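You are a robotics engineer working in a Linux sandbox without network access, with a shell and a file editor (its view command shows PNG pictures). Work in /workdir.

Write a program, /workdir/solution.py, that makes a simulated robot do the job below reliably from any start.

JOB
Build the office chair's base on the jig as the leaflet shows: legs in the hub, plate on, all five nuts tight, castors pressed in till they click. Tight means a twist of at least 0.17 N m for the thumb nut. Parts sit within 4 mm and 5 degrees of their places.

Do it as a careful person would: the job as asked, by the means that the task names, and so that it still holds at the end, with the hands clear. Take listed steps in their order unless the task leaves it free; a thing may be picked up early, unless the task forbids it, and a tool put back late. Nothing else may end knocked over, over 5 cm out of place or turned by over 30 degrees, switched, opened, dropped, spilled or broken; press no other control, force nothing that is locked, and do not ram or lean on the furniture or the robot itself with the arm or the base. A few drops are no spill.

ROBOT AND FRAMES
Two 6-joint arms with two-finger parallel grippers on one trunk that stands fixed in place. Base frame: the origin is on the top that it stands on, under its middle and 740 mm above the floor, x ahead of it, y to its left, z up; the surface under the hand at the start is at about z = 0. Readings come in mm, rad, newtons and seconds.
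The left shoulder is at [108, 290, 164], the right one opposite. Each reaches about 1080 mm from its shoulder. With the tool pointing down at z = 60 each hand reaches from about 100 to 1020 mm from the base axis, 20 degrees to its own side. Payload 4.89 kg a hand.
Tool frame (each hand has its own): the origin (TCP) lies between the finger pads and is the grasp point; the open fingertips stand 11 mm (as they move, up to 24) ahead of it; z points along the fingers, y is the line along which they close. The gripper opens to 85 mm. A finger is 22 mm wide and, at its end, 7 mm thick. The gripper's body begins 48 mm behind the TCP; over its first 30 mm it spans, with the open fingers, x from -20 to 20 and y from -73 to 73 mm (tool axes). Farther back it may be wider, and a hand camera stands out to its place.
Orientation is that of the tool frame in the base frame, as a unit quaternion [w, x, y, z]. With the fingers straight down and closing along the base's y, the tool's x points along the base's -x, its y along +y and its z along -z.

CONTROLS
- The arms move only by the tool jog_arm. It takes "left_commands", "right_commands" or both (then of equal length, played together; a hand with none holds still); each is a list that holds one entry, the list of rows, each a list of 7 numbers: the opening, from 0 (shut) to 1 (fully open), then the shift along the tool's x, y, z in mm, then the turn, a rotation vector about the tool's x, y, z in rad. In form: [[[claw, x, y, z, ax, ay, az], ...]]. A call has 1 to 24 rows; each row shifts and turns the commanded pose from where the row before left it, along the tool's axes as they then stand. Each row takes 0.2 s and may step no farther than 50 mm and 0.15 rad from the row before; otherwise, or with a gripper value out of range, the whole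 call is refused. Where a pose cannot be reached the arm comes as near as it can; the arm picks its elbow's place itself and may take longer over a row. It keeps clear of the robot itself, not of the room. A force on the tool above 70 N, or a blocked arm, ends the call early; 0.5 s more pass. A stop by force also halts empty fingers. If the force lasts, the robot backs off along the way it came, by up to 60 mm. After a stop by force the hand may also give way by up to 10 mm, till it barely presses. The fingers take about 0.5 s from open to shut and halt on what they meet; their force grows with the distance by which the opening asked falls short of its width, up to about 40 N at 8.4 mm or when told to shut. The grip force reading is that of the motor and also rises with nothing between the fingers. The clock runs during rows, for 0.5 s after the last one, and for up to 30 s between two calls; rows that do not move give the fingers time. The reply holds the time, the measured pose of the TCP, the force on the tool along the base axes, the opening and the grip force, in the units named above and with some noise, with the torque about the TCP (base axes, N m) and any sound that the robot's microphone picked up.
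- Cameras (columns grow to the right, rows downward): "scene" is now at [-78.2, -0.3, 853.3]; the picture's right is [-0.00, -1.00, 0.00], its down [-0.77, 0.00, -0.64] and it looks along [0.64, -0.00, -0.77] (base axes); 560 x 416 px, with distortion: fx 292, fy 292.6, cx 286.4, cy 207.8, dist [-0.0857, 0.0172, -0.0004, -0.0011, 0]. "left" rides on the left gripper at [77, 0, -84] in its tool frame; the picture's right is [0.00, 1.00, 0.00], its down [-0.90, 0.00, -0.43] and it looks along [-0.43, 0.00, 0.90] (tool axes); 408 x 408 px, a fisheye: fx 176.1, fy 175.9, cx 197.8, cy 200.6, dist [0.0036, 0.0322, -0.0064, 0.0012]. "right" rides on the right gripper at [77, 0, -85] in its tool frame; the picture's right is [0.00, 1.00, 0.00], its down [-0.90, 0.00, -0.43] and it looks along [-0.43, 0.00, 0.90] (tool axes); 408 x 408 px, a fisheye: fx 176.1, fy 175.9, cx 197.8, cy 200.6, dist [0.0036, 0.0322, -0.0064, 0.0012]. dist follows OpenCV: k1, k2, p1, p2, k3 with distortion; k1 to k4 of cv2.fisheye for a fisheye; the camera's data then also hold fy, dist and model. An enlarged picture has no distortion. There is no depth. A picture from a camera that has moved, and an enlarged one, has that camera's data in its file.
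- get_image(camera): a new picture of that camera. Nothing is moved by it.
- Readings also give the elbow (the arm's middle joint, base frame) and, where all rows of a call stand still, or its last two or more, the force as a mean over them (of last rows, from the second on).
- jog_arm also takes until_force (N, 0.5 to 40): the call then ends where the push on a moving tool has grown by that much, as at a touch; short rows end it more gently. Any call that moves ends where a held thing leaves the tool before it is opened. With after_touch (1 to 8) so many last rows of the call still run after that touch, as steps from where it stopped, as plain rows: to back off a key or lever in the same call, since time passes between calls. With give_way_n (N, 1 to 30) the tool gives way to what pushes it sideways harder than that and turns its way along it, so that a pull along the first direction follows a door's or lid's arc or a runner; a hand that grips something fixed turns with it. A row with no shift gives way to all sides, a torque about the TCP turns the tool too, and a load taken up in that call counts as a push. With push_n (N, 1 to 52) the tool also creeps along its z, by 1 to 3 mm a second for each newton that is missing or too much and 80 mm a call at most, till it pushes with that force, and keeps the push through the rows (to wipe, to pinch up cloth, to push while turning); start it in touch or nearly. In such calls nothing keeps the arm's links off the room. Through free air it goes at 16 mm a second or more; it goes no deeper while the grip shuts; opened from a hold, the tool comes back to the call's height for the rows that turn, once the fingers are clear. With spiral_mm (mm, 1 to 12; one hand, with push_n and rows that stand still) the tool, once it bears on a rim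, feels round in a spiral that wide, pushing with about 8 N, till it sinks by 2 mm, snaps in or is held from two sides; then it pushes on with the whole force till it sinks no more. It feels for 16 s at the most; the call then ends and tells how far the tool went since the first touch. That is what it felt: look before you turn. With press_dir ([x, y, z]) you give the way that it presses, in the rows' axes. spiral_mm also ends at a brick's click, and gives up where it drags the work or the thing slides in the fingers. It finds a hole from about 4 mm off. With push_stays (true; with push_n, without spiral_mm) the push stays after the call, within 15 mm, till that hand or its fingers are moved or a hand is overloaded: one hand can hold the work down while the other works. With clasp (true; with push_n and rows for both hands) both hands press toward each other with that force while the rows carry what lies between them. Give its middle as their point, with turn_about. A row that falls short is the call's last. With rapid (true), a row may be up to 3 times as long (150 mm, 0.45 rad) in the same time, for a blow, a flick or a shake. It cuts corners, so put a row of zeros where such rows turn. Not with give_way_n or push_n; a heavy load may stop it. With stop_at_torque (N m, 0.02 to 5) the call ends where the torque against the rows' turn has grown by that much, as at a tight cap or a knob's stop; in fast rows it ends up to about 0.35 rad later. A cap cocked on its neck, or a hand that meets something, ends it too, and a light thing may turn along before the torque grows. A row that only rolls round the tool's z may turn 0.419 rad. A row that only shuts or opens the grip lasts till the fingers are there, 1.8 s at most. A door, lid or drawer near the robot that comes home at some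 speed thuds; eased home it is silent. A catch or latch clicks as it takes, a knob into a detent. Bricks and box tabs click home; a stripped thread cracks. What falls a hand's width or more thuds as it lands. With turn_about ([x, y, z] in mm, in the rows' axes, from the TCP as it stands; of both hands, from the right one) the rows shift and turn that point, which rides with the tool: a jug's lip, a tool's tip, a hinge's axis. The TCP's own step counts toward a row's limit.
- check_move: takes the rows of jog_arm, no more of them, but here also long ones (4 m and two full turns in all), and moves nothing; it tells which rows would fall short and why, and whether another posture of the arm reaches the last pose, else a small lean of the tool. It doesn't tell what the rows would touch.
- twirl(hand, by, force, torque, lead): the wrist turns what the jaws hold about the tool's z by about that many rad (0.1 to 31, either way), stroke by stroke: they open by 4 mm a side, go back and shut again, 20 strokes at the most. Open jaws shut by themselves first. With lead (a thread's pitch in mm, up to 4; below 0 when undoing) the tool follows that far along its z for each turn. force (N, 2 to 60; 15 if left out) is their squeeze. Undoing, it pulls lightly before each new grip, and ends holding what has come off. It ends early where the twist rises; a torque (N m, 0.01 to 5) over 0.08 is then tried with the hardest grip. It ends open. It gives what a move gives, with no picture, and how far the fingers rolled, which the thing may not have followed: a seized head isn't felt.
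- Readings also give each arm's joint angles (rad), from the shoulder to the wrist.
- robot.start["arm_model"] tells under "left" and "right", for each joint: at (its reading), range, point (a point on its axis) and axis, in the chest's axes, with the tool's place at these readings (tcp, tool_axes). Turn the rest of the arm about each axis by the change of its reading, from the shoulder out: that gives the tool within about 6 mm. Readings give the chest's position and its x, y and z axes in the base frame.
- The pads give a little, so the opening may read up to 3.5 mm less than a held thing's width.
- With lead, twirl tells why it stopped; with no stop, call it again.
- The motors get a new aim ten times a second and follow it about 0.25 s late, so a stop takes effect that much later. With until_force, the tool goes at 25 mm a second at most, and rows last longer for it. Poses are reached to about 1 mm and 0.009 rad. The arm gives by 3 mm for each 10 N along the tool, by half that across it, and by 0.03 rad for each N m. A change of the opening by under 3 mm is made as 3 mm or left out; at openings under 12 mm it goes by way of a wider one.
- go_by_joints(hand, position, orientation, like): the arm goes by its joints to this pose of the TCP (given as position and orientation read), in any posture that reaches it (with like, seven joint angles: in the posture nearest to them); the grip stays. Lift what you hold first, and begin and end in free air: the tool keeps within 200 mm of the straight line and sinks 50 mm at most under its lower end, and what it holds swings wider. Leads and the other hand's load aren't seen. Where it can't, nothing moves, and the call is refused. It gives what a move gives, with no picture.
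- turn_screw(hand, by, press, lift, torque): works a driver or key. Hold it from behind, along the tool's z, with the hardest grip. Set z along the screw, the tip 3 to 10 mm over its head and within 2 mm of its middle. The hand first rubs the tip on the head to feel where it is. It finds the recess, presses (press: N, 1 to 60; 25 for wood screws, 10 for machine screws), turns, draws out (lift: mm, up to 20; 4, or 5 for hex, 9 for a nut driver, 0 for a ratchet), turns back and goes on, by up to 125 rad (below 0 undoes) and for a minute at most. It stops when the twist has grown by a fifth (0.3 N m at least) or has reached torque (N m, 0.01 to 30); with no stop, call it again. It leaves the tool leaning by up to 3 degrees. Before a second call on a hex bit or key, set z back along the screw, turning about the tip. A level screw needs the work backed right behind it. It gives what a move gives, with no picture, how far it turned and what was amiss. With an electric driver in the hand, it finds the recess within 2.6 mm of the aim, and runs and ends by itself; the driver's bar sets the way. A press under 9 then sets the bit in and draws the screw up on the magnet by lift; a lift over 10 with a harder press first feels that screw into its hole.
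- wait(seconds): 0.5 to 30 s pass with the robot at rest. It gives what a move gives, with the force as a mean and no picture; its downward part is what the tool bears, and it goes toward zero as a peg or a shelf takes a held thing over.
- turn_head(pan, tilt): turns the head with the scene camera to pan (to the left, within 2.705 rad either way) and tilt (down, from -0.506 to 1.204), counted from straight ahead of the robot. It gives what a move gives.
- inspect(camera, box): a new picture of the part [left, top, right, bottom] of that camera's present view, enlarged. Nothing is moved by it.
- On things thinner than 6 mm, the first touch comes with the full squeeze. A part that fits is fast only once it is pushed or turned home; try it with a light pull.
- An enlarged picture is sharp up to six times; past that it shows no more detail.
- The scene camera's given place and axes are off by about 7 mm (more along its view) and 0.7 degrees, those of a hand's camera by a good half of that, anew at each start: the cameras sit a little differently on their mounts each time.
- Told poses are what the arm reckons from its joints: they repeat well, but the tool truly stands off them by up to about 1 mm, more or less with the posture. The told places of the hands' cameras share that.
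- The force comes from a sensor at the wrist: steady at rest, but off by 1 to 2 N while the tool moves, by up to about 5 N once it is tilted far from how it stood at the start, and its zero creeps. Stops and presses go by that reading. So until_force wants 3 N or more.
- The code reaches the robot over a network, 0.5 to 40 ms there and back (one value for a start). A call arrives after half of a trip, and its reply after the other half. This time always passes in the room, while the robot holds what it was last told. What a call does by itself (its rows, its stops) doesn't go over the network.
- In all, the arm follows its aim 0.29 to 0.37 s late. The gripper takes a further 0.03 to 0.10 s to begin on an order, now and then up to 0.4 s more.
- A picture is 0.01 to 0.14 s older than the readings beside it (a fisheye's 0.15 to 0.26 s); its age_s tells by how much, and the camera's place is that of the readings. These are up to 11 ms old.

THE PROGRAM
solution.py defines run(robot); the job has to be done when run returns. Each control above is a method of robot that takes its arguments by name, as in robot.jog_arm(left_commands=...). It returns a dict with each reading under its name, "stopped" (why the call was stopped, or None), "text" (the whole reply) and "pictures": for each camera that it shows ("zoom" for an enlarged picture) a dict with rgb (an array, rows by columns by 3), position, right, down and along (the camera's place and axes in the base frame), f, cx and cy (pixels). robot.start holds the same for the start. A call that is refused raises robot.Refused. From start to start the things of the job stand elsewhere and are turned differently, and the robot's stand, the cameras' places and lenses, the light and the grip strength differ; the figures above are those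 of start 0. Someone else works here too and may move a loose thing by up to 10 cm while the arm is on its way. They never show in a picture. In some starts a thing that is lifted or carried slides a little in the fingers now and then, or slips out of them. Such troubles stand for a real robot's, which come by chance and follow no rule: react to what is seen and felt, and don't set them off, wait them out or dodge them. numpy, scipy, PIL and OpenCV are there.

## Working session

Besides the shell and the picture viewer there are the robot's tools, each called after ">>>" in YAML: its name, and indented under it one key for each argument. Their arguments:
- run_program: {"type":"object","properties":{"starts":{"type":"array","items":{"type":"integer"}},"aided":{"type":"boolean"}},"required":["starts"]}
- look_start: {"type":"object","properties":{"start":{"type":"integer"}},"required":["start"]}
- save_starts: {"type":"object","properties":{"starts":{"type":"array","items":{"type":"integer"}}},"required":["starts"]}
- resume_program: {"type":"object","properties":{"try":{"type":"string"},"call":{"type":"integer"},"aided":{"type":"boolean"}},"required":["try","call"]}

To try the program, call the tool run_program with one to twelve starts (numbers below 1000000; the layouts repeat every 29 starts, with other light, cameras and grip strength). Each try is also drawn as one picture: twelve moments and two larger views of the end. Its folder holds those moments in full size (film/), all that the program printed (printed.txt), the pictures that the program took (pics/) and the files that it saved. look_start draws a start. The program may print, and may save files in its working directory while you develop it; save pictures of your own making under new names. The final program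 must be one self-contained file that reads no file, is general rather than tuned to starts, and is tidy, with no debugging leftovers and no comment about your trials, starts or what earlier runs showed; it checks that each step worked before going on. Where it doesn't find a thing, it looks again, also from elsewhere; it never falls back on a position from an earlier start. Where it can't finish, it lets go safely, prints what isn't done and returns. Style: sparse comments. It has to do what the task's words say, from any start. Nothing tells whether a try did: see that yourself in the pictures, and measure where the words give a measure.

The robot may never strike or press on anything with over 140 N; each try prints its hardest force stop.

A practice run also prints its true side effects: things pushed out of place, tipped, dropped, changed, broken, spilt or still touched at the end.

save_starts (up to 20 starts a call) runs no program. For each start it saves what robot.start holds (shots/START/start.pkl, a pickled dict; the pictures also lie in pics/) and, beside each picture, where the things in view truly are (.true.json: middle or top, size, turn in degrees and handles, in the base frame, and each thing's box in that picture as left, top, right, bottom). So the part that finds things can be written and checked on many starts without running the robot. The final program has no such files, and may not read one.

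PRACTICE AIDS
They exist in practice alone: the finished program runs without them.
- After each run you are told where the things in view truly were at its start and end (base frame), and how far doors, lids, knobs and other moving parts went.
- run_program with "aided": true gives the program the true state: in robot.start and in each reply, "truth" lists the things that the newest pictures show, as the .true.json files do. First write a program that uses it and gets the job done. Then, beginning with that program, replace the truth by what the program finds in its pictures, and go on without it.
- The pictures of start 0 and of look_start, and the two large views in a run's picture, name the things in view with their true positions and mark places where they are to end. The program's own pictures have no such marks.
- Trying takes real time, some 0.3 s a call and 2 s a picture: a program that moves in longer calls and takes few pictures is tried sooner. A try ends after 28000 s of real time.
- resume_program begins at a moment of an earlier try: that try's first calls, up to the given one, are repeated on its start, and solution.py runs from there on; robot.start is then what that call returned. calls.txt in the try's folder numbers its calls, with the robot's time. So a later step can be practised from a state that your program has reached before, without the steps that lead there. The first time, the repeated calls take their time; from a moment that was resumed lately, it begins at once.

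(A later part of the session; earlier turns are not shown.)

>>> run_program:
  starts: [0,1,2,3,4,5,6,8,9,10,11,12]
  aided: true

```text
start 0: the program ran to its end; ended at 616 s after 276 calls; force stops 0; side effects: none; picture: runs/047_start0/film.png
truly, at the start (base frame, mm): base leg middle [790.0, -306.0, 17.0], turned 90.0 degrees; base leg middle [710.0, -306.0, 17.0], turned 90.0 degrees; base leg middle [630.0, -306.0, 17.0], turned 90.0 degrees; base leg middle [550.0, -306.0, 17.0], turned 90.0 degrees; base leg middle [470.0, -306.0, 17.0], turned 90.0 degrees; clamp plate middle [833.0, 612.0, 9.0], turned 4.0 degrees; twin-wheel castor middle [876.0, 476.0, 24.0], turned -68.0 degrees; thumb nut middle [632.0, 356.0, 11.0], turned -167.0 degrees; twin-wheel castor middle [308.0, 387.0, 24.0], turned -107.0 degrees; thumb nut middle [466.0, 577.0, 11.0], turned -141.0 degrees; twin-wheel castor middle [802.0, 313.0, 24.0], turned 127.0 degrees; thumb nut middle [502.0, 526.0, 11.0], turned -102.0 degrees; twin-wheel castor middle [681.0, 544.0, 24.0], turned -8.0 degrees; thumb nut middle [691.0, 346.0, 11.0], turned 41.0 degrees; twin-wheel castor middle [557.0, 368.0, 24.0], turned -153.0 degrees; thumb nut middle [446.0, 341.0, 11.0], turned -142.0 degrees
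truly, at the end (base frame, mm): base leg middle [540.0, 5.0, 51.0], turned -144.0 degrees; base leg middle [540.0, 185.0, 51.0], turned 144.0 degrees; base leg middle [712.0, -51.0, 51.0], turned -72.0 degrees; base leg middle [712.0, 241.0, 51.0], turned 72.0 degrees; base leg middle [820.0, 95.0, 51.0], turned 0.0 degrees; clamp plate middle [664.0, 95.0, 71.0], turned -54.0 degrees; twin-wheel castor middle [876.0, 476.0, 24.0], turned -68.0 degrees; thumb nut middle [632.0, 356.0, 11.0], turned -167.0 degrees; twin-wheel castor middle [308.0, 387.0, 24.0], turned -107.0 degrees; thumb nut middle [466.0, 577.0, 11.0], turned -141.0 degrees; twin-wheel castor middle [802.0, 313.0, 24.0], turned 127.0 degrees; thumb nut middle [502.0, 526.0, 11.0], turned -102.0 degrees; twin-wheel castor middle [681.0, 544.0, 24.0], turned -8.0 degrees; thumb nut middle [691.0, 346.0, 11.0], turned 41.0 degrees; twin-wheel castor middle [557.0, 368.0, 24.0], turned -153.0 degrees; thumb nut middle [446.0, 341.0, 11.0], turned -142.0 degrees
DROP leg #96 at [ 589.4 -291.1  128. ]
leg 1: dropped on purpose
DROP leg #142 at [575.  160.  150.1]
leg 2: dropped on purpose
DROP leg #184 at [799.2  95.  151.3]
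leg 3: dropped on purpose
Not done: thumb nut 1, thumb nut 2, thumb nut 3, thumb nut 4, thumb nut 5, castor 1, castor 2, castor 3, castor 4, castor 5

start 1: the program ran to its end; ended at 1808 s after 753 calls; force stops 0; side effects: none; picture: runs/047_start1/film.png
truly, at the start (base frame, mm): base leg middle [740.0, -456.0, 17.0], turned 90.0 degrees; base leg middle [660.0, -456.0, 17.0], turned 90.0 degrees; base leg middle [580.0, -456.0, 17.0], turned 90.0 degrees; base leg middle [500.0, -456.0, 17.0], turned 90.0 degrees; base leg middle [420.0, -456.0, 17.0], turned 90.0 degrees; clamp plate middle [784.0, 434.0, 9.0], turned 79.0 degrees; twin-wheel castor middle [807.0, 289.0, 24.0], turned -36.0 degrees; thumb nut middle [577.0, 382.0, 11.0], turned 62.0 degrees; twin-wheel castor middle [590.0, 219.0, 24.0], turned -27.0 degrees; thumb nut middle [376.0, 455.0, 11.0], turned 68.0 degrees; twin-wheel castor middle [790.0, 125.0, 24.0], turned 171.0 degrees; thumb nut middle [556.0, 243.0, 11.0], turned 21.0 degrees; twin-wheel castor middle [413.0, 159.0, 24.0], turned -135.0 degrees; thumb nut middle [515.0, 224.0, 11.0], turned 42.0 degrees; twin-wheel castor middle [466.0, 342.0, 24.0], turned -129.0 degrees; thumb nut middle [611.0, 474.0, 11.0], turned -64.0 degrees
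truly, at the end (base frame, mm): base leg middle [769.0, -55.0, 51.0], turned 0.0 degrees; base leg middle [663.0, -202.0, 51.0], turned -72.0 degrees; base leg middle [491.0, -146.0, 51.0], turned -144.0 degrees; base leg middle [490.0, 36.0, 51.0], turned 144.0 degrees; base leg middle [663.0, 91.0, 51.0], turned 72.0 degrees; clamp plate middle [627.0, -21.0, 80.0], turned 22.0 degrees; twin-wheel castor middle [807.0, 289.0, 24.0], turned -36.0 degrees; thumb nut middle [577.0, 382.0, 11.0], turned 62.0 degrees; twin-wheel castor middle [590.0, 219.0, 24.0], turned -27.0 degrees; thumb nut middle [376.0, 455.0, 11.0], turned 68.0 degrees; twin-wheel castor middle [790.0, 125.0, 24.0], turned 171.0 degrees; thumb nut middle [556.0, 243.0, 11.0], turned 21.0 degrees; twin-wheel castor middle [413.0, 159.0, 24.0], turned -135.0 degrees; thumb nut middle [515.0, 224.0, 11.0], turned 42.0 degrees; twin-wheel castor middle [466.0, 342.0, 24.0], turned -129.0 degrees; thumb nut middle [611.0, 474.0, 11.0], turned -64.0 degrees
DROP leg #155 at [ 735.5 -318.   172.9]
leg 3: dropped on purpose
DROP leg #194 at [ 523.9 -121.1  148.8]
leg 4: dropped on purpose
DROP clamp plate #240 at [614.2 -54.7 167.5]
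clamp plate: dropped on purpose
clamp plate: a clamp plate is missing
clamp plate: a clamp plate is missing
clamp plate: a clamp plate is missing
clamp plate: a clamp plate is missing
clamp plate: a clamp plate is missing
clamp plate: a clamp plate is missing
clamp plate: a clamp plate is missing
clamp plate: a clamp plate is missing
clamp plate: a clamp plate is missing
clamp plate: a clamp plate is missing
clamp plate: a clamp plate is missing
Not done: clamp plate, thumb nut 1, thumb nut 2, thumb nut 3, thumb nut 4, thumb nut 5, castor 1, castor 2, castor 3, castor 4, castor 5

start 2: the program ran to its end; ended at 664 s after 311 calls; force stops 0; side effects: none; picture: runs/047_start2/film.png
truly, at the start (base frame, mm): base leg middle [740.0, -356.0, 17.0], turned 90.0 degrees; base leg middle [660.0, -356.0, 17.0], turned 90.0 degrees; base leg middle [580.0, -356.0, 17.0], turned 90.0 degrees; base leg middle [500.0, -356.0, 17.0], turned 90.0 degrees; base leg middle [420.0, -356.0, 17.0], turned 90.0 degrees; clamp plate middle [752.0, 520.0, 9.0], turned -90.0 degrees; twin-wheel castor middle [829.0, 226.0, 24.0], turned 91.0 degrees; thumb nut middle [358.0, 335.0, 11.0], turned 17.0 degrees; twin-wheel castor middle [455.0, 252.0, 24.0], turned -99.0 degrees; thumb nut middle [604.0, 460.0, 11.0], turned -121.0 degrees; twin-wheel castor middle [589.0, 282.0, 24.0], turned -135.0 degrees; thumb nut middle [591.0, 538.0, 11.0], turned 74.0 degrees; twin-wheel castor middle [591.0, 634.0, 24.0], turned 2.0 degrees; thumb nut middle [365.0, 260.0, 11.0], turned -81.0 degrees; twin-wheel castor middle [461.0, 495.0, 24.0], turned -125.0 degrees; thumb nut middle [417.0, 313.0, 11.0], turned -89.0 degrees
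truly, at the end (base frame, mm): base leg middle [662.0, -102.0, 51.0], turned -72.0 degrees; base leg middle [662.0, 191.0, 51.0], turned 72.0 degrees; base leg middle [490.0, -46.0, 51.0], turned -144.0 degrees; base leg middle [770.0, 45.0, 51.0], turned 0.0 degrees; base leg middle [490.0, 136.0, 51.0], turned 144.0 degrees; clamp plate middle [615.0, 45.0, 71.0], turned -126.0 degrees; twin-wheel castor middle [829.0, 226.0, 24.0], turned 91.0 degrees; thumb nut middle [358.0, 335.0, 11.0], turned 17.0 degrees; twin-wheel castor middle [455.0, 252.0, 24.0], turned -99.0 degrees; thumb nut middle [604.0, 460.0, 11.0], turned -121.0 degrees; twin-wheel castor middle [589.0, 282.0, 24.0], turned -135.0 degrees; thumb nut middle [591.0, 538.0, 11.0], turned 74.0 degrees; twin-wheel castor middle [591.0, 634.0, 24.0], turned 2.0 degrees; thumb nut middle [365.0, 260.0, 11.0], turned -81.0 degrees; twin-wheel castor middle [461.0, 495.0, 24.0], turned -125.0 degrees; thumb nut middle [417.0, 313.0, 11.0], turned -89.0 degrees
DROP leg #118 at [522.6 110.8 172.9]
leg 2: dropped on purpose
leg 5: the right hand has lost its load
DROP leg #211 at [ 670.6 -131.2  172.6]
leg 5: dropped on purpose
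leg 5: the right arm was stopped: stopped in row 20 (right hand): the held thing left the tool; the commanded pose is now the measured one
Not done: thumb nut 1, thumb nut 2, thumb nut 3, thumb nut 4, thumb nut 5, castor 1, castor 2, castor 3, castor 4, castor 5

start 3: the program ran to its end; ended at 622 s after 289 calls; force stops 0; side effects: none; picture: runs/047_start3/film.png
truly, at the start (base frame, mm): base leg middle [790.0, -356.0, 17.0], turned 90.0 degrees; base leg middle [710.0, -356.0, 17.0], turned 90.0 degrees; base leg middle [630.0, -356.0, 17.0], turned 90.0 degrees; base leg middle [550.0, -356.0, 17.0], turned 90.0 degrees; base leg middle [470.0, -356.0, 17.0], turned 90.0 degrees; clamp plate middle [795.0, 551.0, 9.0], turned 67.0 degrees; twin-wheel castor middle [558.0, 283.0, 24.0], turned 108.0 degrees; thumb nut middle [353.0, 467.0, 11.0], turned -148.0 degrees; twin-wheel castor middle [472.0, 461.0, 24.0], turned 115.0 degrees; thumb nut middle [361.0, 327.0, 11.0], turned -77.0 degrees; twin-wheel castor middle [676.0, 319.0, 24.0], turned 0.0 degrees; thumb nut middle [600.0, 631.0, 11.0], turned -106.0 degrees; twin-wheel castor middle [591.0, 520.0, 24.0], turned -86.0 degrees; thumb nut middle [930.0, 224.0, 11.0], turned -148.0 degrees; twin-wheel castor middle [558.0, 420.0, 24.0], turned -133.0 degrees; thumb nut middle [440.0, 572.0, 11.0], turned -11.0 degrees
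truly, at the end (base frame, mm): base leg middle [712.0, -102.0, 51.0], turned -72.0 degrees; base leg middle [713.0, 192.0, 51.0], turned 72.0 degrees; base leg middle [820.0, 45.0, 51.0], turned 0.0 degrees; base leg middle [540.0, -46.0, 51.0], turned -144.0 degrees; base leg middle [540.0, 136.0, 51.0], turned 144.0 degrees; clamp plate middle [664.0, 45.0, 71.0], turned 18.0 degrees; twin-wheel castor middle [558.0, 283.0, 24.0], turned 108.0 degrees; thumb nut middle [353.0, 467.0, 11.0], turned -148.0 degrees; twin-wheel castor middle [472.0, 461.0, 24.0], turned 115.0 degrees; thumb nut middle [361.0, 327.0, 11.0], turned -77.0 degrees; twin-wheel castor middle [676.0, 319.0, 24.0], turned 0.0 degrees; thumb nut middle [600.0, 631.0, 11.0], turned -106.0 degrees; twin-wheel castor middle [591.0, 520.0, 24.0], turned -86.0 degrees; thumb nut middle [930.0, 224.0, 11.0], turned -148.0 degrees; twin-wheel castor middle [558.0, 420.0, 24.0], turned -133.0 degrees; thumb nut middle [440.0, 572.0, 11.0], turned -11.0 degrees
DROP leg #122 at [ 732.9 -259.4  173.2]
leg 2: dropped on purpose
DROP leg #169 at [ 642.4 -367.8  173.6]
leg 3: dropped on purpose
DROP clamp plate #265 at [786.2 498.5 168.1]
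clamp plate: dropped on purpose
Not done: thumb nut 1, thumb nut 2, thumb nut 3, thumb nut 4, thumb nut 5, castor 1, castor 2, castor 3, castor 4, castor 5

start 4: the program ran to its end; ended at 809 s after 328 calls; force stops 0; side effects: none; picture: runs/047_start4/film.png
truly, at the start (base frame, mm): base leg middle [840.0, -406.0, 17.0], turned 90.0 degrees; base leg middle [760.0, -406.0, 17.0], turned 90.0 degrees; base leg middle [680.0, -406.0, 17.0], turned 90.0 degrees; base leg middle [600.0, -406.0, 17.0], turned 90.0 degrees; base leg middle [520.0, -406.0, 17.0], turned 90.0 degrees; clamp plate middle [898.0, 506.0, 9.0], turned 75.0 degrees; twin-wheel castor middle [924.0, 172.0, 24.0], turned 83.0 degrees; thumb nut middle [677.0, 390.0, 11.0], turned 164.0 degrees; twin-wheel castor middle [742.0, 469.0, 24.0], turned 103.0 degrees; thumb nut middle [569.0, 274.0, 11.0], turned 95.0 degrees; twin-wheel castor middle [815.0, 291.0, 24.0], turned 48.0 degrees; thumb nut middle [512.0, 185.0, 11.0], turned -160.0 degrees; twin-wheel castor middle [350.0, 299.0, 24.0], turned -127.0 degrees; thumb nut middle [961.0, 274.0, 11.0], turned -106.0 degrees; twin-wheel castor middle [463.0, 457.0, 24.0], turned 4.0 degrees; thumb nut middle [616.0, 209.0, 11.0], turned -125.0 degrees
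truly, at the end (base frame, mm): base leg middle [869.0, -6.0, 51.0], turned 0.0 degrees; base leg middle [798.0, -408.0, 22.0], turned 87.0 degrees; base leg middle [752.0, -307.0, 22.0], turned 27.0 degrees; base leg middle [763.0, 142.0, 51.0], turned 72.0 degrees; base leg middle [590.0, 85.0, 51.0], turned 144.0 degrees; clamp plate middle [898.0, 506.0, 9.0], turned 75.0 degrees; twin-wheel castor middle [924.0, 172.0, 24.0], turned 83.0 degrees; thumb nut middle [677.0, 390.0, 11.0], turned 164.0 degrees; twin-wheel castor middle [742.0, 469.0, 24.0], turned 103.0 degrees; thumb nut middle [569.0, 274.0, 11.0], turned 95.0 degrees; twin-wheel castor middle [815.0, 291.0, 24.0], turned 48.0 degrees; thumb nut middle [512.0, 185.0, 11.0], turned -160.0 degrees; twin-wheel castor middle [350.0, 299.0, 24.0], turned -127.0 degrees; thumb nut middle [961.0, 274.0, 11.0], turned -106.0 degrees; twin-wheel castor middle [463.0, 457.0, 24.0], turned 4.0 degrees; thumb nut middle [616.0, 209.0, 11.0], turned -125.0 degrees
DROP leg #114 at [ 759.2 -446.1  172.5]
leg 2: dropped on purpose
DROP leg #152 at [ 781.4 -296.   154.9]
leg 3: dropped on purpose
leg 4: no hand gets at the leg
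leg 4: no hand gets at the leg
leg 4: no hand gets at the leg
leg 4: no hand gets at the leg
leg 4: no hand gets at the leg
leg 4: no hand gets at the leg
leg 4: no hand gets at the leg
leg 4: no hand gets at the leg
leg 4: no hand gets at the leg
leg 4: no hand gets at the leg
leg 4: no hand gets at the leg
leg 4: no hand gets at the leg
Not done: leg 4, leg 5, clamp plate, thumb nut 1, thumb nut 2, thumb nut 3, thumb nut 4, thumb nut 5, castor 1, castor 2, castor 3, castor 4, castor 5

start 5: the program ran to its end; ended at 568 s after 261 calls; force stops 0; side effects: none; picture: runs/047_start5/film.png
truly, at the start (base frame, mm): base leg middle [790.0, -456.0, 17.0], turned 90.0 degrees; base leg middle [710.0, -456.0, 17.0], turned 90.0 degrees; base leg middle [630.0, -456.0, 17.0], turned 90.0 degrees; base leg middle [550.0, -456.0, 17.0], turned 90.0 degrees; base leg middle [470.0, -456.0, 17.0], turned 90.0 degrees; clamp plate middle [840.0, 441.0, 9.0], turned 81.0 degrees; twin-wheel castor middle [885.0, 120.0, 24.0], turned 106.0 degrees; thumb nut middle [878.0, 227.0, 11.0], turned 12.0 degrees; twin-wheel castor middle [668.0, 227.0, 24.0], turned 96.0 degrees; thumb nut middle [478.0, 373.0, 11.0], turned -9.0 degrees; twin-wheel castor middle [333.0, 333.0, 24.0], turned 157.0 degrees; thumb nut middle [434.0, 129.0, 11.0], turned -89.0 degrees; twin-wheel castor middle [385.0, 212.0, 24.0], turned 129.0 degrees; thumb nut middle [519.0, 222.0, 11.0], turned 151.0 degrees; twin-wheel castor middle [682.0, 527.0, 24.0], turned -90.0 degrees; thumb nut middle [545.0, 347.0, 11.0], turned -129.0 degrees
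truly, at the end (base frame, mm): base leg middle [713.0, -202.0, 51.0], turned -72.0 degrees; base leg middle [713.0, 91.0, 51.0], turned 72.0 degrees; base leg middle [540.0, -146.0, 51.0], turned -144.0 degrees; base leg middle [540.0, 36.0, 51.0], turned 144.0 degrees; base leg middle [819.0, -55.0, 51.0], turned 0.0 degrees; clamp plate middle [665.0, -56.0, 71.0], turned 18.0 degrees; twin-wheel castor middle [885.0, 120.0, 24.0], turned 106.0 degrees; thumb nut middle [878.0, 227.0, 11.0], turned 12.0 degrees; twin-wheel castor middle [668.0, 227.0, 24.0], turned 96.0 degrees; thumb nut middle [478.0, 373.0, 11.0], turned -9.0 degrees; twin-wheel castor middle [333.0, 333.0, 24.0], turned 157.0 degrees; thumb nut middle [434.0, 129.0, 11.0], turned -89.0 degrees; twin-wheel castor middle [385.0, 212.0, 24.0], turned 129.0 degrees; thumb nut middle [519.0, 222.0, 11.0], turned 151.0 degrees; twin-wheel castor middle [682.0, 527.0, 24.0], turned -90.0 degrees; thumb nut middle [545.0, 347.0, 11.0], turned -129.0 degrees
DROP leg #122 at [572.4  10.2 147.9]
leg 2: dropped on purpose
DROP leg #157 at [776.8 -54.9 172.4]
leg 3: dropped on purpose
DROP leg #217 at [ 789.  -499.3  131.3]
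leg 5: dropped on purpose
Not done: thumb nut 1, thumb nut 2, thumb nut 3, thumb nut 4, thumb nut 5, castor 1, castor 2, castor 3, castor 4, castor 5

start 6: the program ran to its end; ended at 1477 s after 555 calls; force stops 0; side effects: none; picture: runs/047_start6/film.png
truly, at the start (base frame, mm): base leg middle [890.0, -406.0, 17.0], turned 90.0 degrees; base leg middle [810.0, -406.0, 17.0], turned 90.0 degrees; base leg middle [730.0, -406.0, 17.0], turned 90.0 degrees; base leg middle [650.0, -406.0, 17.0], turned 90.0 degrees; base leg middle [570.0, -406.0, 17.0], turned 90.0 degrees; clamp plate middle [929.0, 548.0, 9.0], turned 165.0 degrees; twin-wheel castor middle [999.0, 286.0, 24.0], turned -80.0 degrees; thumb nut middle [762.0, 535.0, 11.0], turned -161.0 degrees; twin-wheel castor middle [888.0, 247.0, 24.0], turned 56.0 degrees; thumb nut middle [711.0, 502.0, 11.0], turned 157.0 degrees; twin-wheel castor middle [570.0, 213.0, 24.0], turned 167.0 degrees; thumb nut middle [428.0, 279.0, 11.0], turned 47.0 degrees; twin-wheel castor middle [685.0, 423.0, 24.0], turned 11.0 degrees; thumb nut middle [559.0, 391.0, 11.0], turned 119.0 degrees; twin-wheel castor middle [456.0, 396.0, 24.0], turned 136.0 degrees; thumb nut middle [716.0, 259.0, 11.0], turned 147.0 degrees
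truly, at the end (base frame, mm): base leg middle [920.0, -5.0, 51.0], turned 0.0 degrees; base leg middle [659.0, -148.0, 34.0], turned 135.0 degrees; base leg middle [640.0, -95.0, 65.0], turned -144.0 degrees; base leg middle [640.0, 85.0, 51.0], turned 144.0 degrees; base leg middle [812.0, 142.0, 51.0], turned 72.0 degrees; clamp plate middle [929.0, 548.0, 9.0], turned 165.0 degrees; twin-wheel castor middle [999.0, 286.0, 24.0], turned -80.0 degrees; thumb nut middle [762.0, 535.0, 11.0], turned -161.0 degrees; twin-wheel castor middle [819.0, 434.0, 24.0], turned 0.0 degrees; thumb nut middle [711.0, 502.0, 11.0], turned 157.0 degrees; twin-wheel castor middle [570.0, 213.0, 24.0], turned 167.0 degrees; thumb nut middle [428.0, 279.0, 11.0], turned 47.0 degrees; twin-wheel castor middle [685.0, 423.0, 24.0], turned 11.0 degrees; thumb nut middle [559.0, 391.0, 11.0], turned 119.0 degrees; twin-wheel castor middle [456.0, 396.0, 24.0], turned 136.0 degrees; thumb nut middle [716.0, 259.0, 11.0], turned 147.0 degrees
DROP leg #130 at [ 593.1 -347.8  173.1]
leg 1: dropped on purpose
DROP leg #232 at [677.  -78.3 174.4]
leg 4: dropped on purpose
leg 4: the leg does not go into its seat
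leg 4: the leg does not go into its seat
leg 4: the leg does not go into its seat
leg 4: the leg does not go into its seat
leg 4: the leg is caught
leg 4: the leg is caught
leg 4: the leg is caught
leg 4: the leg is caught
leg 4: the leg is caught
leg 4: the leg is caught
leg 4: the leg is caught
Not done: leg 4, leg 5, clamp plate, thumb nut 1, thumb nut 2, thumb nut 3, thumb nut 4, thumb nut 5, castor 1, castor 2, castor 3, castor 4, castor 5

start 8: the program ran to its end; ended at 469 s after 221 calls; force stops 0; side effects: none; picture: runs/047_start8/film.png
truly, at the start (base frame, mm): base leg middle [790.0, -456.0, 17.0], turned 90.0 degrees; base leg middle [710.0, -456.0, 17.0], turned 90.0 degrees; base leg middle [630.0, -456.0, 17.0], turned 90.0 degrees; base leg middle [550.0, -456.0, 17.0], turned 90.0 degrees; base leg middle [470.0, -456.0, 17.0], turned 90.0 degrees; clamp plate middle [831.0, 428.0, 9.0], turned -127.0 degrees; twin-wheel castor middle [885.0, 95.0, 24.0], turned 51.0 degrees; thumb nut middle [688.0, 226.0, 11.0], turned -108.0 degrees; twin-wheel castor middle [902.0, 237.0, 24.0], turned -154.0 degrees; thumb nut middle [420.0, 381.0, 11.0], turned 127.0 degrees; twin-wheel castor middle [528.0, 400.0, 24.0], turned -177.0 degrees; thumb nut middle [433.0, 74.0, 11.0], turned -136.0 degrees; twin-wheel castor middle [580.0, 527.0, 24.0], turned 8.0 degrees; thumb nut middle [554.0, 150.0, 11.0], turned 103.0 degrees; twin-wheel castor middle [469.0, 150.0, 24.0], turned -99.0 degrees; thumb nut middle [604.0, 440.0, 11.0], turned 80.0 degrees
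truly, at the end (base frame, mm): base leg middle [713.0, -202.0, 51.0], turned -72.0 degrees; base leg middle [820.0, -55.0, 51.0], turned 0.0 degrees; base leg middle [540.0, -145.0, 51.0], turned -144.0 degrees; base leg middle [540.0, 36.0, 51.0], turned 144.0 degrees; base leg middle [712.0, 92.0, 51.0], turned 72.0 degrees; clamp plate middle [664.0, -55.0, 71.0], turned -126.0 degrees; twin-wheel castor middle [885.0, 95.0, 24.0], turned 51.0 degrees; thumb nut middle [688.0, 226.0, 11.0], turned -108.0 degrees; twin-wheel castor middle [902.0, 237.0, 24.0], turned -154.0 degrees; thumb nut middle [420.0, 381.0, 11.0], turned 127.0 degrees; twin-wheel castor middle [528.0, 400.0, 24.0], turned -177.0 degrees; thumb nut middle [687.0, 376.0, 11.0], turned 22.0 degrees; twin-wheel castor middle [580.0, 527.0, 24.0], turned 8.0 degrees; thumb nut middle [554.0, 150.0, 11.0], turned 103.0 degrees; twin-wheel castor middle [469.0, 150.0, 24.0], turned -99.0 degrees; thumb nut middle [604.0, 440.0, 11.0], turned 80.0 degrees
Not done: thumb nut 1, thumb nut 2, thumb nut 3, thumb nut 4, thumb nut 5, castor 1, castor 2, castor 3, castor 4, castor 5

start 9: the program ran to its end; ended at 607 s after 220 calls; force stops 0; side effects: none; picture: runs/047_start9/film.png
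truly, at the start (base frame, mm): base leg middle [840.0, -356.0, 17.0], turned 90.0 degrees; base leg middle [760.0, -356.0, 17.0], turned 90.0 degrees; base leg middle [680.0, -356.0, 17.0], turned 90.0 degrees; base leg middle [600.0, -356.0, 17.0], turned 90.0 degrees; base leg middle [520.0, -356.0, 17.0], turned 90.0 degrees; clamp plate middle [805.0, 553.0, 9.0], turned -43.0 degrees; twin-wheel castor middle [776.0, 327.0, 24.0], turned 118.0 degrees; thumb nut middle [477.0, 268.0, 11.0], turned -68.0 degrees; twin-wheel castor middle [533.0, 436.0, 24.0], turned 54.0 degrees; thumb nut middle [631.0, 498.0, 11.0], turned 28.0 degrees; twin-wheel castor middle [850.0, 317.0, 24.0], turned 123.0 degrees; thumb nut middle [649.0, 566.0, 11.0], turned 26.0 degrees; twin-wheel castor middle [409.0, 523.0, 24.0], turned -141.0 degrees; thumb nut middle [437.0, 335.0, 11.0], turned -139.0 degrees; twin-wheel castor middle [628.0, 285.0, 24.0], turned 52.0 degrees; thumb nut middle [717.0, 327.0, 11.0], turned -147.0 degrees
truly, at the end (base frame, mm): base leg middle [840.0, -356.0, 17.0], turned 90.0 degrees; base leg middle [760.0, -356.0, 17.0], turned 90.0 degrees; base leg middle [680.0, -356.0, 17.0], turned 90.0 degrees; base leg middle [600.0, -356.0, 17.0], turned 90.0 degrees; base leg middle [700.0, 183.0, 34.0], turned 19.0 degrees; clamp plate middle [805.0, 553.0, 9.0], turned -43.0 degrees; twin-wheel castor middle [920.0, 459.0, 24.0], turned 0.0 degrees; thumb nut middle [477.0, 268.0, 11.0], turned -68.0 degrees; twin-wheel castor middle [533.0, 436.0, 24.0], turned 54.0 degrees; thumb nut middle [631.0, 498.0, 11.0], turned 28.0 degrees; twin-wheel castor middle [919.0, 284.0, 24.0], turned 1.0 degrees; thumb nut middle [649.0, 566.0, 11.0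], turned 26.0 degrees; twin-wheel castor middle [409.0, 523.0, 24.0], turned -141.0 degrees; thumb nut middle [437.0, 335.0, 11.0], turned -139.0 degrees; twin-wheel castor middle [628.0, 285.0, 24.0], turned 52.0 degrees; thumb nut middle [717.0, 327.0, 11.0], turned -147.0 degrees
DROP leg #138 at [738.9 129.9 206.9]
leg 1: dropped on purpose
leg 1: no hand gets at the leg
leg 1: no hand gets at the leg
leg 1: no hand gets at the leg
leg 1: no hand gets at the leg
leg 1: no hand gets at the leg
leg 1: no hand gets at the leg
leg 1: no hand gets at the leg
leg 1: no hand gets at the leg
leg 1: no hand gets at the leg
leg 1: no hand gets at the leg
leg 1: no hand gets at the leg
Not done: leg 1, leg 2, leg 3, leg 4, leg 5, clamp plate, thumb nut 1, thumb nut 2, thumb nut 3, thumb nut 4, thumb nut 5, castor 1, castor 2, castor 3, castor 4, castor 5

start 10: the program ran to its end; ended at 597 s after 279 calls; force stops 0; side effects: none; picture: runs/047_start10/film.png
truly, at the start (base frame, mm): base leg middle [790.0, -356.0, 17.0], turned 90.0 degrees; base leg middle [710.0, -356.0, 17.0], turned 90.0 degrees; base leg middle [630.0, -356.0, 17.0], turned 90.0 degrees; base leg middle [550.0, -356.0, 17.0], turned 90.0 degrees; base leg middle [470.0, -356.0, 17.0], turned 90.0 degrees; clamp plate middle [826.0, 599.0, 9.0], turned 143.0 degrees; twin-wheel castor middle [863.0, 446.0, 24.0], turned -90.0 degrees; thumb nut middle [463.0, 518.0, 11.0], turned -89.0 degrees; twin-wheel castor middle [565.0, 220.0, 27.0], turned -91.0 degrees; thumb nut middle [560.0, 594.0, 11.0], turned 162.0 degrees; twin-wheel castor middle [789.0, 224.0, 27.0], turned -157.0 degrees; thumb nut middle [580.0, 498.0, 11.0], turned 171.0 degrees; twin-wheel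 castor middle [565.0, 433.0, 24.0], turned -78.0 degrees; thumb nut middle [467.0, 449.0, 11.0], turned 103.0 degrees; twin-wheel castor middle [472.0, 311.0, 24.0], turned -147.0 degrees; thumb nut middle [774.0, 454.0, 11.0], turned -70.0 degrees
truly, at the end (base frame, mm): base leg middle [820.0, 45.0, 51.0], turned 0.0 degrees; base leg middle [540.0, -46.0, 51.0], turned -144.0 degrees; base leg middle [712.0, -102.0, 51.0], turned -72.0 degrees; base leg middle [713.0, 192.0, 51.0], turned 72.0 degrees; base leg middle [541.0, 136.0, 51.0], turned 144.0 degrees; clamp plate middle [665.0, 45.0, 71.0], turned 90.0 degrees; twin-wheel castor middle [863.0, 446.0, 24.0], turned -90.0 degrees; thumb nut middle [463.0, 518.0, 11.0], turned -89.0 degrees; twin-wheel castor middle [565.0, 220.0, 27.0], turned -91.0 degrees; thumb nut middle [560.0, 594.0, 11.0], turned 162.0 degrees; twin-wheel castor middle [671.0, 556.0, 18.0], turned -5.0 degrees; thumb nut middle [580.0, 498.0, 11.0], turned 171.0 degrees; twin-wheel castor middle [565.0, 433.0, 24.0], turned -78.0 degrees; thumb nut middle [467.0, 449.0, 11.0], turned 103.0 degrees; twin-wheel castor middle [472.0, 311.0, 24.0], turned -147.0 degrees; thumb nut middle [774.0, 454.0, 11.0], turned -70.0 degrees
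DROP clamp plate #235 at [675.5  79.4 171.6]
clamp plate: dropped on purpose
Not done: thumb nut 1, thumb nut 2, thumb nut 3, thumb nut 4, thumb nut 5, castor 1, castor 2, castor 3, castor 4, castor 5

start 11: the program ran to its end; ended at 678 s after 317 calls; force stops 0; side effects: none; picture: runs/047_start11/film.png
truly, at the start (base frame, mm): base leg middle [790.0, -356.0, 17.0], turned 90.0 degrees; base leg middle [710.0, -356.0, 17.0], turned 90.0 degrees; base leg middle [630.0, -356.0, 17.0], turned 90.0 degrees; base leg middle [550.0, -356.0, 17.0], turned 90.0 degrees; base leg middle [470.0, -356.0, 17.0], turned 90.0 degrees; clamp plate middle [817.0, 573.0, 9.0], turned -168.0 degrees; twin-wheel castor middle [583.0, 315.0, 24.0], turned 30.0 degrees; thumb nut middle [380.0, 547.0, 11.0], turned -165.0 degrees; twin-wheel castor middle [658.0, 468.0, 24.0], turned -171.0 degrees; thumb nut middle [536.0, 467.0, 11.0], turned -109.0 degrees; twin-wheel castor middle [886.0, 317.0, 24.0], turned 83.0 degrees; thumb nut middle [521.0, 547.0, 11.0], turned 151.0 degrees; twin-wheel castor middle [475.0, 254.0, 24.0], turned -158.0 degrees; thumb nut middle [676.0, 319.0, 11.0], turned -122.0 degrees; twin-wheel castor middle [475.0, 361.0, 41.0], turned 132.0 degrees; thumb nut middle [648.0, 554.0, 11.0], turned -52.0 degrees
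truly, at the end (base frame, mm): base leg middle [541.0, -46.0, 51.0], turned -144.0 degrees; base leg middle [712.0, 192.0, 51.0], turned 72.0 degrees; base leg middle [713.0, -103.0, 51.0], turned -72.0 degrees; base leg middle [541.0, 136.0, 51.0], turned 144.0 degrees; base leg middle [820.0, 45.0, 51.0], turned 0.0 degrees; clamp plate middle [665.0, 45.0, 71.0], turned 162.0 degrees; twin-wheel castor middle [583.0, 315.0, 24.0], turned 30.0 degrees; thumb nut middle [380.0, 547.0, 11.0], turned -165.0 degrees; twin-wheel castor middle [658.0, 468.0, 24.0], turned -171.0 degrees; thumb nut middle [536.0, 467.0, 11.0], turned -109.0 degrees; twin-wheel castor middle [886.0, 317.0, 24.0], turned 83.0 degrees; thumb nut middle [521.0, 547.0, 11.0], turned 151.0 degrees; twin-wheel castor middle [475.0, 254.0, 24.0], turned -158.0 degrees; thumb nut middle [676.0, 319.0, 11.0], turned -122.0 degrees; twin-wheel castor middle [475.0, 361.0, 41.0], turned 132.0 degrees; thumb nut middle [648.0, 554.0, 11.0], turned -52.0 degrees
DROP leg #118 at [575.7 111.  148.8]
leg 2: dropped on purpose
DROP leg #179 at [576.2 -20.4 172.2]
leg 4: dropped on purpose
DROP leg #236 at [ 626.1 -247.7  172.5]
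leg 5: dropped on purpose
leg 5: the leg is caught
DROP clamp plate #296 at [673.5  74.9 165.6]
clamp plate: dropped on purpose
Not done: thumb nut 1, thumb nut 2, thumb nut 3, thumb nut 4, thumb nut 5, castor 1, castor 2, castor 3, castor 4, castor 5

start 12: the program ran to its end; ended at 1880 s after 861 calls; force stops 0; side effects: none; picture: runs/047_start12/film.png
truly, at the start (base frame, mm): base leg middle [840.0, -506.0, 17.0], turned 90.0 degrees; base leg middle [760.0, -506.0, 17.0], turned 90.0 degrees; base leg middle [680.0, -506.0, 17.0], turned 90.0 degrees; base leg middle [600.0, -506.0, 17.0], turned 90.0 degrees; base leg middle [520.0, -506.0, 17.0], turned 90.0 degrees; clamp plate middle [840.0, 465.0, 9.0], turned -77.0 degrees; twin-wheel castor middle [556.0, 168.0, 24.0], turned 148.0 degrees; thumb nut middle [911.0, 242.0, 11.0], turned -84.0 degrees; twin-wheel castor middle [918.0, 325.0, 24.0], turned 39.0 degrees; thumb nut middle [490.0, 379.0, 11.0], turned -62.0 degrees; twin-wheel castor middle [930.0, 46.0, 24.0], turned 156.0 degrees; thumb nut middle [666.0, 298.0, 11.0], turned -60.0 degrees; twin-wheel castor middle [746.0, 160.0, 24.0], turned -54.0 degrees; thumb nut middle [429.0, 140.0, 11.0], turned -55.0 degrees; twin-wheel castor middle [376.0, 251.0, 24.0], turned 72.0 degrees; thumb nut middle [620.0, 380.0, 11.0], turned -73.0 degrees
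truly, at the end (base frame, mm): base leg middle [590.0, -197.0, 51.0], turned -144.0 degrees; base leg middle [869.0, -106.0, 51.0], turned 0.0 degrees; base leg middle [763.0, -252.0, 51.0], turned -72.0 degrees; base leg middle [590.0, -15.0, 51.0], turned 144.0 degrees; base leg middle [763.0, 42.0, 51.0], turned 72.0 degrees; clamp plate middle [709.0, -104.0, 80.0], turned -120.0 degrees; twin-wheel castor middle [556.0, 168.0, 24.0], turned 148.0 degrees; thumb nut middle [911.0, 242.0, 11.0], turned -84.0 degrees; twin-wheel castor middle [918.0, 325.0, 24.0], turned 39.0 degrees; thumb nut middle [490.0, 379.0, 11.0], turned -62.0 degrees; twin-wheel castor middle [930.0, 46.0, 24.0], turned 156.0 degrees; thumb nut middle [666.0, 298.0, 11.0], turned -60.0 degrees; twin-wheel castor middle [769.0, 334.0, 24.0], turned 1.0 degrees; thumb nut middle [429.0, 140.0, 11.0], turned -55.0 degrees; twin-wheel castor middle [376.0, 251.0, 24.0], turned 72.0 degrees; thumb nut middle [620.0, 380.0, 11.0], turned -73.0 degrees
DROP leg #128 at [ 520.1 -546.2  162.7]
leg 1: dropped on purpose
DROP leg #167 at [ 821.7 -492.3  173.3]
leg 2: dropped on purpose
DROP leg #207 at [ 857.3 -493.5  173. ]
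leg 3: dropped on purpose
DROP leg #273 at [ 749.  -218.1  172.5]
leg 5: dropped on purpose
clamp plate: the clamp plate is no longer where it was
DROP clamp plate #336 at [ 713.4 -105.2  150.1]
clamp plate: dropped on purpose
clamp plate: a clamp plate is missing
clamp plate: a clamp plate is missing
clamp plate: a clamp plate is missing
clamp plate: a clamp plate is missing
clamp plate: a clamp plate is missing
clamp plate: a clamp plate is missing
clamp plate: a clamp plate is missing
clamp plate: a clamp plate is missing
clamp plate: a clamp plate is missing
clamp plate: a clamp plate is missing
Not done: clamp plate, thumb nut 1, thumb nut 2, thumb nut 3, thumb nut 4, thumb nut 5, castor 1, castor 2, castor 3, castor 4, castor 5
```

```bash
cd /workdir/dev; sed -n 283,370p src/h_job.py; cat src/g_grasps.py
```

```text
        grasps = [grasp for grasp in GRASPS[NUT] if lean(grasp.pose) > 179 and grasp.cost < 1]
        costs = [awkwardness(arm, [nut.pose], grasps, without(bench.things, nut))[0]
                 + norm(arm.solve(nut.pose @ np.array([grasp.pose for grasp in grasps]))[0] - arm.joints, axis=1) / 4
                 for arm in bench.arms]
        k, g = np.unravel_index(np.argmin(costs), np.shape(costs))
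        if costs[k][g] == np.inf:
            raise Trouble("no hand gets straight over the thumb nut")
        arm = bench.arms[k]
        self.approach(arm, nut, grasps[g])
        above = nut.pose @ grasps[g].pose @ shift(z=-BACK)
        stopped = self.twirl(arm, 2 * np.pi * (THREAD + 2.5))
        arm.travel(above)
        picture = arm.picture(nut.centre, NUT.radius + 10)
        nut.pose, share, _ = likeliest([fit(NUT, nut.pose @ shift(z=-drop) @ turn("z", angle), [picture], (0.3, 0.3, 2, 0.5, 0.5, 8),
                                            (2, 1.2, 0.8), bench.around(nut)) for drop in (0, 2.5, 5) for angle in (0, 15, 30)])
        if "torque" not in stopped or share < SURE:
            raise Trouble("the thumb nut did not come tight")
        if (inv(seat) @ nut.pose)[2, 3] > THREAD / 2:
            self.approach(arm, nut, min(grasps, key=lambda grasp: apart(nut.pose @ grasp.pose, above)[1]))
            self.twirl(arm, -2 * np.pi * (THREAD / 2 + 1))
            raise Trouble("the thumb nut stuck above the plate")

    def drag(self, arm, tool, step):
        """Presses the shut fingertips on a thing and draws it along."""
        arm.claw = 0.0
        arm.travel(tool @ shift(z=-BACK / 2))
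        arm.line(shift(z=4) @ tool)
        if arm.line(shift(z=-12) @ tool, stride=1.5, until_force=3):
            arm.press(6, between(arm.aim, shift(*step) @ arm.aim, np.linspace(0, 1, int(norm(step) / 4))[1:]))
        arm.line(shift(z=8) @ arm.aim)
        arm.back_off()

    def measure_leaflet(self):
        bench, pictures = self.bench, []
        for arm, y in ((bench.right, -80), (bench.left, 80)):
            if arm.regard(carry(bench.leaflet.pose, (50, y, 0)), 520):
                pictures.append(arm.picture())
        if pictures:
            bench.find_leaflet(pictures)

    def leaflet_move(self, goal):
        bench = self.bench
        stops = [Place(pose) for pose in between(bench.leaflet.pose, goal, (0.3, 0.5, 0.7))]
        return plan(bench.arms, bench.things, [bench.leaflet], [Place(goal)], stops, Counter())

    def slide_leaflet(self, goal):
        for _ in range(4):
            cost, leaflet, arm, grasp, place = self.leaflet_move(goal)
            if cost == np.inf:
                raise Trouble("the leaflet is out of reach")
            self.take(arm, leaflet, grasp)
            for pose in (shift(z=4) @ leaflet.pose, shift(z=4) @ place.pose, place.pose):
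                if arm.line(pose @ grasp.pose, stride=5, until_force=8):
                    break
            arm.let_go()
            self.measure_leaflet()
            if apart(leaflet.pose, goal)[0] < 15:
                return
        raise Trouble("the leaflet did not slide to where it should")


# ---------------------------------------------------------------- the job

SWIVEL_COST = 40.0
ATTEMPTS = 12


class Job(Hands):
    def __init__(self, robot):
        super().__init__(robot)
        self.dislikes, self.move, self.leaflet_home = Counter(), None, None
        self.steps = [("finding the jig", self.get_bearings)]
        self.steps += [(f"leg {n}", self.fit_leg, FIFTHS[k]) for n, k in enumerate((1, 2, 0, 3, 4), 1)]
        self.steps += [("clamp plate", self.fit_plate)]
        self.steps += [(f"thumb nut {n}", self.fit_nut, FIFTHS[k]) for n, k in enumerate((0, 2, 4, 1, 3), 1)]
        self.steps += [(f"castor {n}", self.fit_castor, FIFTHS[k]) for n, k in enumerate((0, 4, 1, 3, 2), 1)]

    def get_bearings(self):
        bench = self.bench
        bench.find_jig()
        self.measure_leaflet()
        for arm in bench.arms:
            bench.calibrate(arm)
        self.measure_leaflet()
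        self.leaflet_home = bench.leaflet.pose
        for x, y in ((-30, -400), (-20, 170), (-200, 380), (100, 400)):
            self.look_at(carry(bench.jig.pose, (x, y, 0)), 380)
        self.look_for(KINDS.values(), carry(bench.jig.pose, (0, -400 if bench.missing(LEGS) else 400, 0)))


# ---------------------------------------------------------------- grasps and plans

REGRASP_COST = 6.0
FLATS = 48.0


@dataclass(eq=False)
class Grasp:
    pose: np.ndarray
    width: float
    cost: float


def pinches(contact, width, reach, tilt, cost=0.0, turned_cost=0.0):
    """The two grasps, half a turn apart, that close along the y of contact with the fingertips reach beyond it."""
    pose = contact @ turn("y", tilt) @ shift(z=reach - fingertip(width))
    return [Grasp(pose, width, cost), Grasp(pose @ turn("z", 180), width, cost + turned_cost)]


def leg_grasps():
    for x, z, width, cost in ((112, -11, 47.3, 0), (135, -8, 45.4, 1), (158, -5, 43.4, 3)):
        for tilt in range(-50, 60, 10):
            yield from pinches(shift(x, 0, z) @ DOWN, width, 10, tilt, cost + abs(tilt) / 25, turned_cost=2)
    for (roll, width), tilt in itertools.product(((90, 37.5), (-90, 37.5), (180, 46.3)), (-55, -45, -30, 0, 30, 45)):
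        yield from pinches(shift(124, 0, -14.3) @ turn("y", -6.9) @ turn("x", roll) @ DOWN, width, 10, tilt, 1)
    yield from pinches(shift(245, 0, 4) @ DOWN, 35.6, 12, 90, 1)


def plate_grasps():
    for angle, tilt in itertools.product(range(0, 180, 18), range(-48, 60, 12)):
        reach = (5.7 - 11 * np.sin(np.radians(abs(tilt)))) / np.cos(np.radians(tilt))
        yield from pinches(turn("z", angle) @ shift(z=10) @ DOWN, 55, reach, tilt, abs(tilt) / 12 + (tilt / 30) ** 4)


def nut_grasps():
    for angle, tilt in itertools.product(np.arange(0, 180, 22.5), (0, -20, 20, -40, 40, -55, 55, -90, 90, 180)):
        cost = 0.5 * (tilt != 0) + 0.5 * (angle % 45 == 0)
        yield from pinches(turn("z", angle) @ shift(z=15) @ DOWN, 24, 8 if tilt == 0 else 3, tilt, cost)
    for angle, tilt in itertools.product(np.arange(0, 180, 22.5), (-125, 125)):
        yield from pinches(turn("z", angle) @ shift(z=6.6) @ DOWN, 24, 5.5, tilt, 1)
    for angle, aside in itertools.product(range(0, 180, 15), (-5, 5)):
        yield from pinches(turn("z", angle) @ shift(aside, 0, 15) @ DOWN, 24, 1, 0, 4)


def castor_grasps():
    for tilt in range(-180, 180, 15):
        yield from pinches(shift(12, 0, 35) @ DOWN, FLATS, 14, tilt, turned_cost=1)
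        yield from pinches(shift(20, 0, 29) @ turn("z", 90) @ DOWN, 57, 12, tilt, 1)
        for slope in (35, 55, 80):
            yield from pinches(shift(*AXLE) @ turn("y", slope) @ shift(1.75) @ turn("z", 90) @ DOWN, 53.5, 12, tilt, 2.5)
    for tilt in (-55, -50):
        yield from pinches(shift(12, 0, 35) @ DOWN, FLATS, 14, tilt, turned_cost=1)
    for slope, tilt in itertools.product(range(0, 165, 15), (-90, 90)):
        yield from pinches(shift(*AXLE) @ turn("y", slope) @ shift(1.75) @ turn("z", 90) @ DOWN, 53.5, -8, tilt, 4)
    for slope, side, tilt in itertools.product((-60, -45, -30, 90), (-1, 1), (0, 30, 55, 125, 150, 180)):
        yield from pinches(shift(*AXLE) @ turn("y", slope) @ shift(0, 21 * side) @ turn("z", 90) @ DOWN, 53.5, 4, side * tilt, 6)


def leaflet_grasps():
    for y, tilt in itertools.product(range(-160, 161, 40), (-30, 0, 30)):
        yield from pinches(shift(-152.5, y, 263) @ turn("y", -30.2) @ turn("z", 90) @ DOWN, 26, 25, tilt, abs(y) / 50 + abs(tilt) / 30)


def fitting(shape, grasps):
    """Those grasps in which the opened hand keeps clear of the part itself."""
    part = [Thing(shape, np.eye(4))]
    return [grasp for grasp in grasps if all(
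        gap(placed(grasp.pose @ shift(z=-back), hand_balls(grasp.width + PLAY)), part).min() > 0.9 for back in (0, 12, 25))]


GRASPS = {shape: fitting(shape, grasps()) for shape, grasps in (
    (LEG, leg_grasps), (PLATE, plate_grasps), (NUT, nut_grasps), (CASTOR, castor_grasps), (LEAFLET, leaflet_grasps))}
Place = namedtuple("Place", "pose base cost", defaults=(None, 0.0))
Move = namedtuple("Move", "cost thing arm grasp place")
Drag = namedtuple("Drag", "gain arm tool step")


def without(things, unwanted):
    return [thing for thing in things if thing is not unwanted]


def awkwardness(arm, poses, grasps, things):
    """For each pose of a part and each grasp, the cost of taking it from there or of putting it there."""
    tools = np.array(poses)[:, None] @ np.array([grasp.pose for grasp in grasps]).reshape(-1, 4, 4)
    slant = 180 - lean(tools)
    gaps = np.where(slant < 78, 8.0, -np.inf)
    widths = np.broadcast_to([grasp.width for grasp in grasps], gaps.shape)
    roll = np.zeros(gaps.shape)
    for back, up in ((0, 0), (BACK, 0), (0, BACK), (BACK / 2, 0), (0, BACK / 2)):
        for width in np.unique(widths):
            chosen = (widths == width) & (gaps > 0.5)
            if chosen.any():
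                moved = shift(z=up) @ tools[chosen] @ shift(z=-back)
                gaps[chosen] = np.minimum(gaps[chosen], arm.clearance(moved, width + PLAY, things, most=8.0))
                roll[chosen] = np.maximum(roll[chosen], abs(arm.solve(moved)[0][:, 5]))
    return np.where((gaps > 0.5) & (roll < 2.96), (slant / 40) ** 2 + 10 / gaps.clip(0.5) - 1.25 + 8 * (roll - 2.55).clip(0), np.inf)


def best_drag(bench, part):
    """The drag that opens the part to most grasps: how many more, the arm, its pose on the part's top and the step."""
    arms, things, grasps = bench.arms, without(bench.things, part), GRASPS[part.shape]
    skin = placed(shift(z=3) @ part.pose, part.shape.skin())
    top = shift(*part.centre[:2], tops(part.centre[None], [part])[0])
    tools = np.array([top @ turn("z", angle) @ turn("y", tilt) @ turn("z", roll) @ DOWN @ shift(z=-fingertip(0) - tilt / 7)
                      for tilt in (0, 25, 50) for angle in range(0, 360, 30) for roll in (0, 90, 180, 270)[:4 if tilt else 1]])
    now = sum(np.isfinite(awkwardness(arm, [part.pose], grasps, things)).sum() for arm in arms)
    best = Drag(0, None, None, None)
    for angle, distance in itertools.product(range(0, 360, 30), (25, 50, 80)):
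        step = carry(turn("z", angle), (distance, 0, 0))
        steps = between(np.eye(4), shift(*step), np.linspace(0, 1, 7))
        margin = (carry(inv(bench.jig.pose), part.centre + step)[:2, None] - TABLE) * (1, -1)
        if margin.min() < 40 or gap(placed(steps, skin).reshape(-1, 4), things).min() < min(0, gap(skin, things).min()) - 1.5:
            continue
        gain = sum(np.isfinite(awkwardness(arm, [steps[-1] @ part.pose], grasps, things)).sum() for arm in arms) - now
        for arm in arms:
            poses = np.vstack([steps[:, None] @ tools, steps[::6, None] @ tools @ shift(z=-BACK)])
            if gain > best.gain:
                room = arm.clearance(poses.reshape(-1, 4, 4), 0, things, most=6.0).reshape(poses.shape[:2]).min(0)
                if room.max() > 1:
                    best = Drag(gain, arm, tools[np.argmax(room + lean(tools) / 20 - 99 * (room <= 1))], step)
    return best


def plan(arms, things, parts, goals, stops, dislikes):
    """The first move of the cheapest way to get one of the parts to a goal; it may be taken anew at the stops."""
    grasps, places = GRASPS[parts[0].shape], goals + stops
    own = np.array([[grasp.cost + dislikes[arm, grasp] for grasp in grasps] for arm in arms])
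    take = own + [[awkwardness(arm, [part.pose], grasps, without(things, part))[0] for arm in arms] for part in parts]
    put = np.full((len(places), *own.shape), np.inf)
    for k, arm in enumerate(arms):
        useful = np.flatnonzero((take[:, k].min(0) < np.inf) | bool(stops and take.min() < np.inf))
        put[:, k, useful] = awkwardness(arm, [place.pose for place in places], [grasps[g] for g in useful],
                                        things if len(parts) > 1 else without(things, parts[0]))
    put += np.array([place.cost for place in places])[:, None, None]
    onward = np.r_[np.zeros(len(goals)), np.full(len(stops), np.inf)]
    for _ in range(3):
        in_hand = (put + onward[:, None, None]).min(0)
        onward[len(goals):] = (put[len(goals):] + own + in_hand).min((1, 2)) + REGRASP_COST
    costs = take[:, None] + put + onward[:, None, None]
    t, p, k, g = np.unravel_index(np.argmin(costs), costs.shape)
    return Move(costs[t, p, k, g], parts[t], arms[k], grasps[g], places[p])
```

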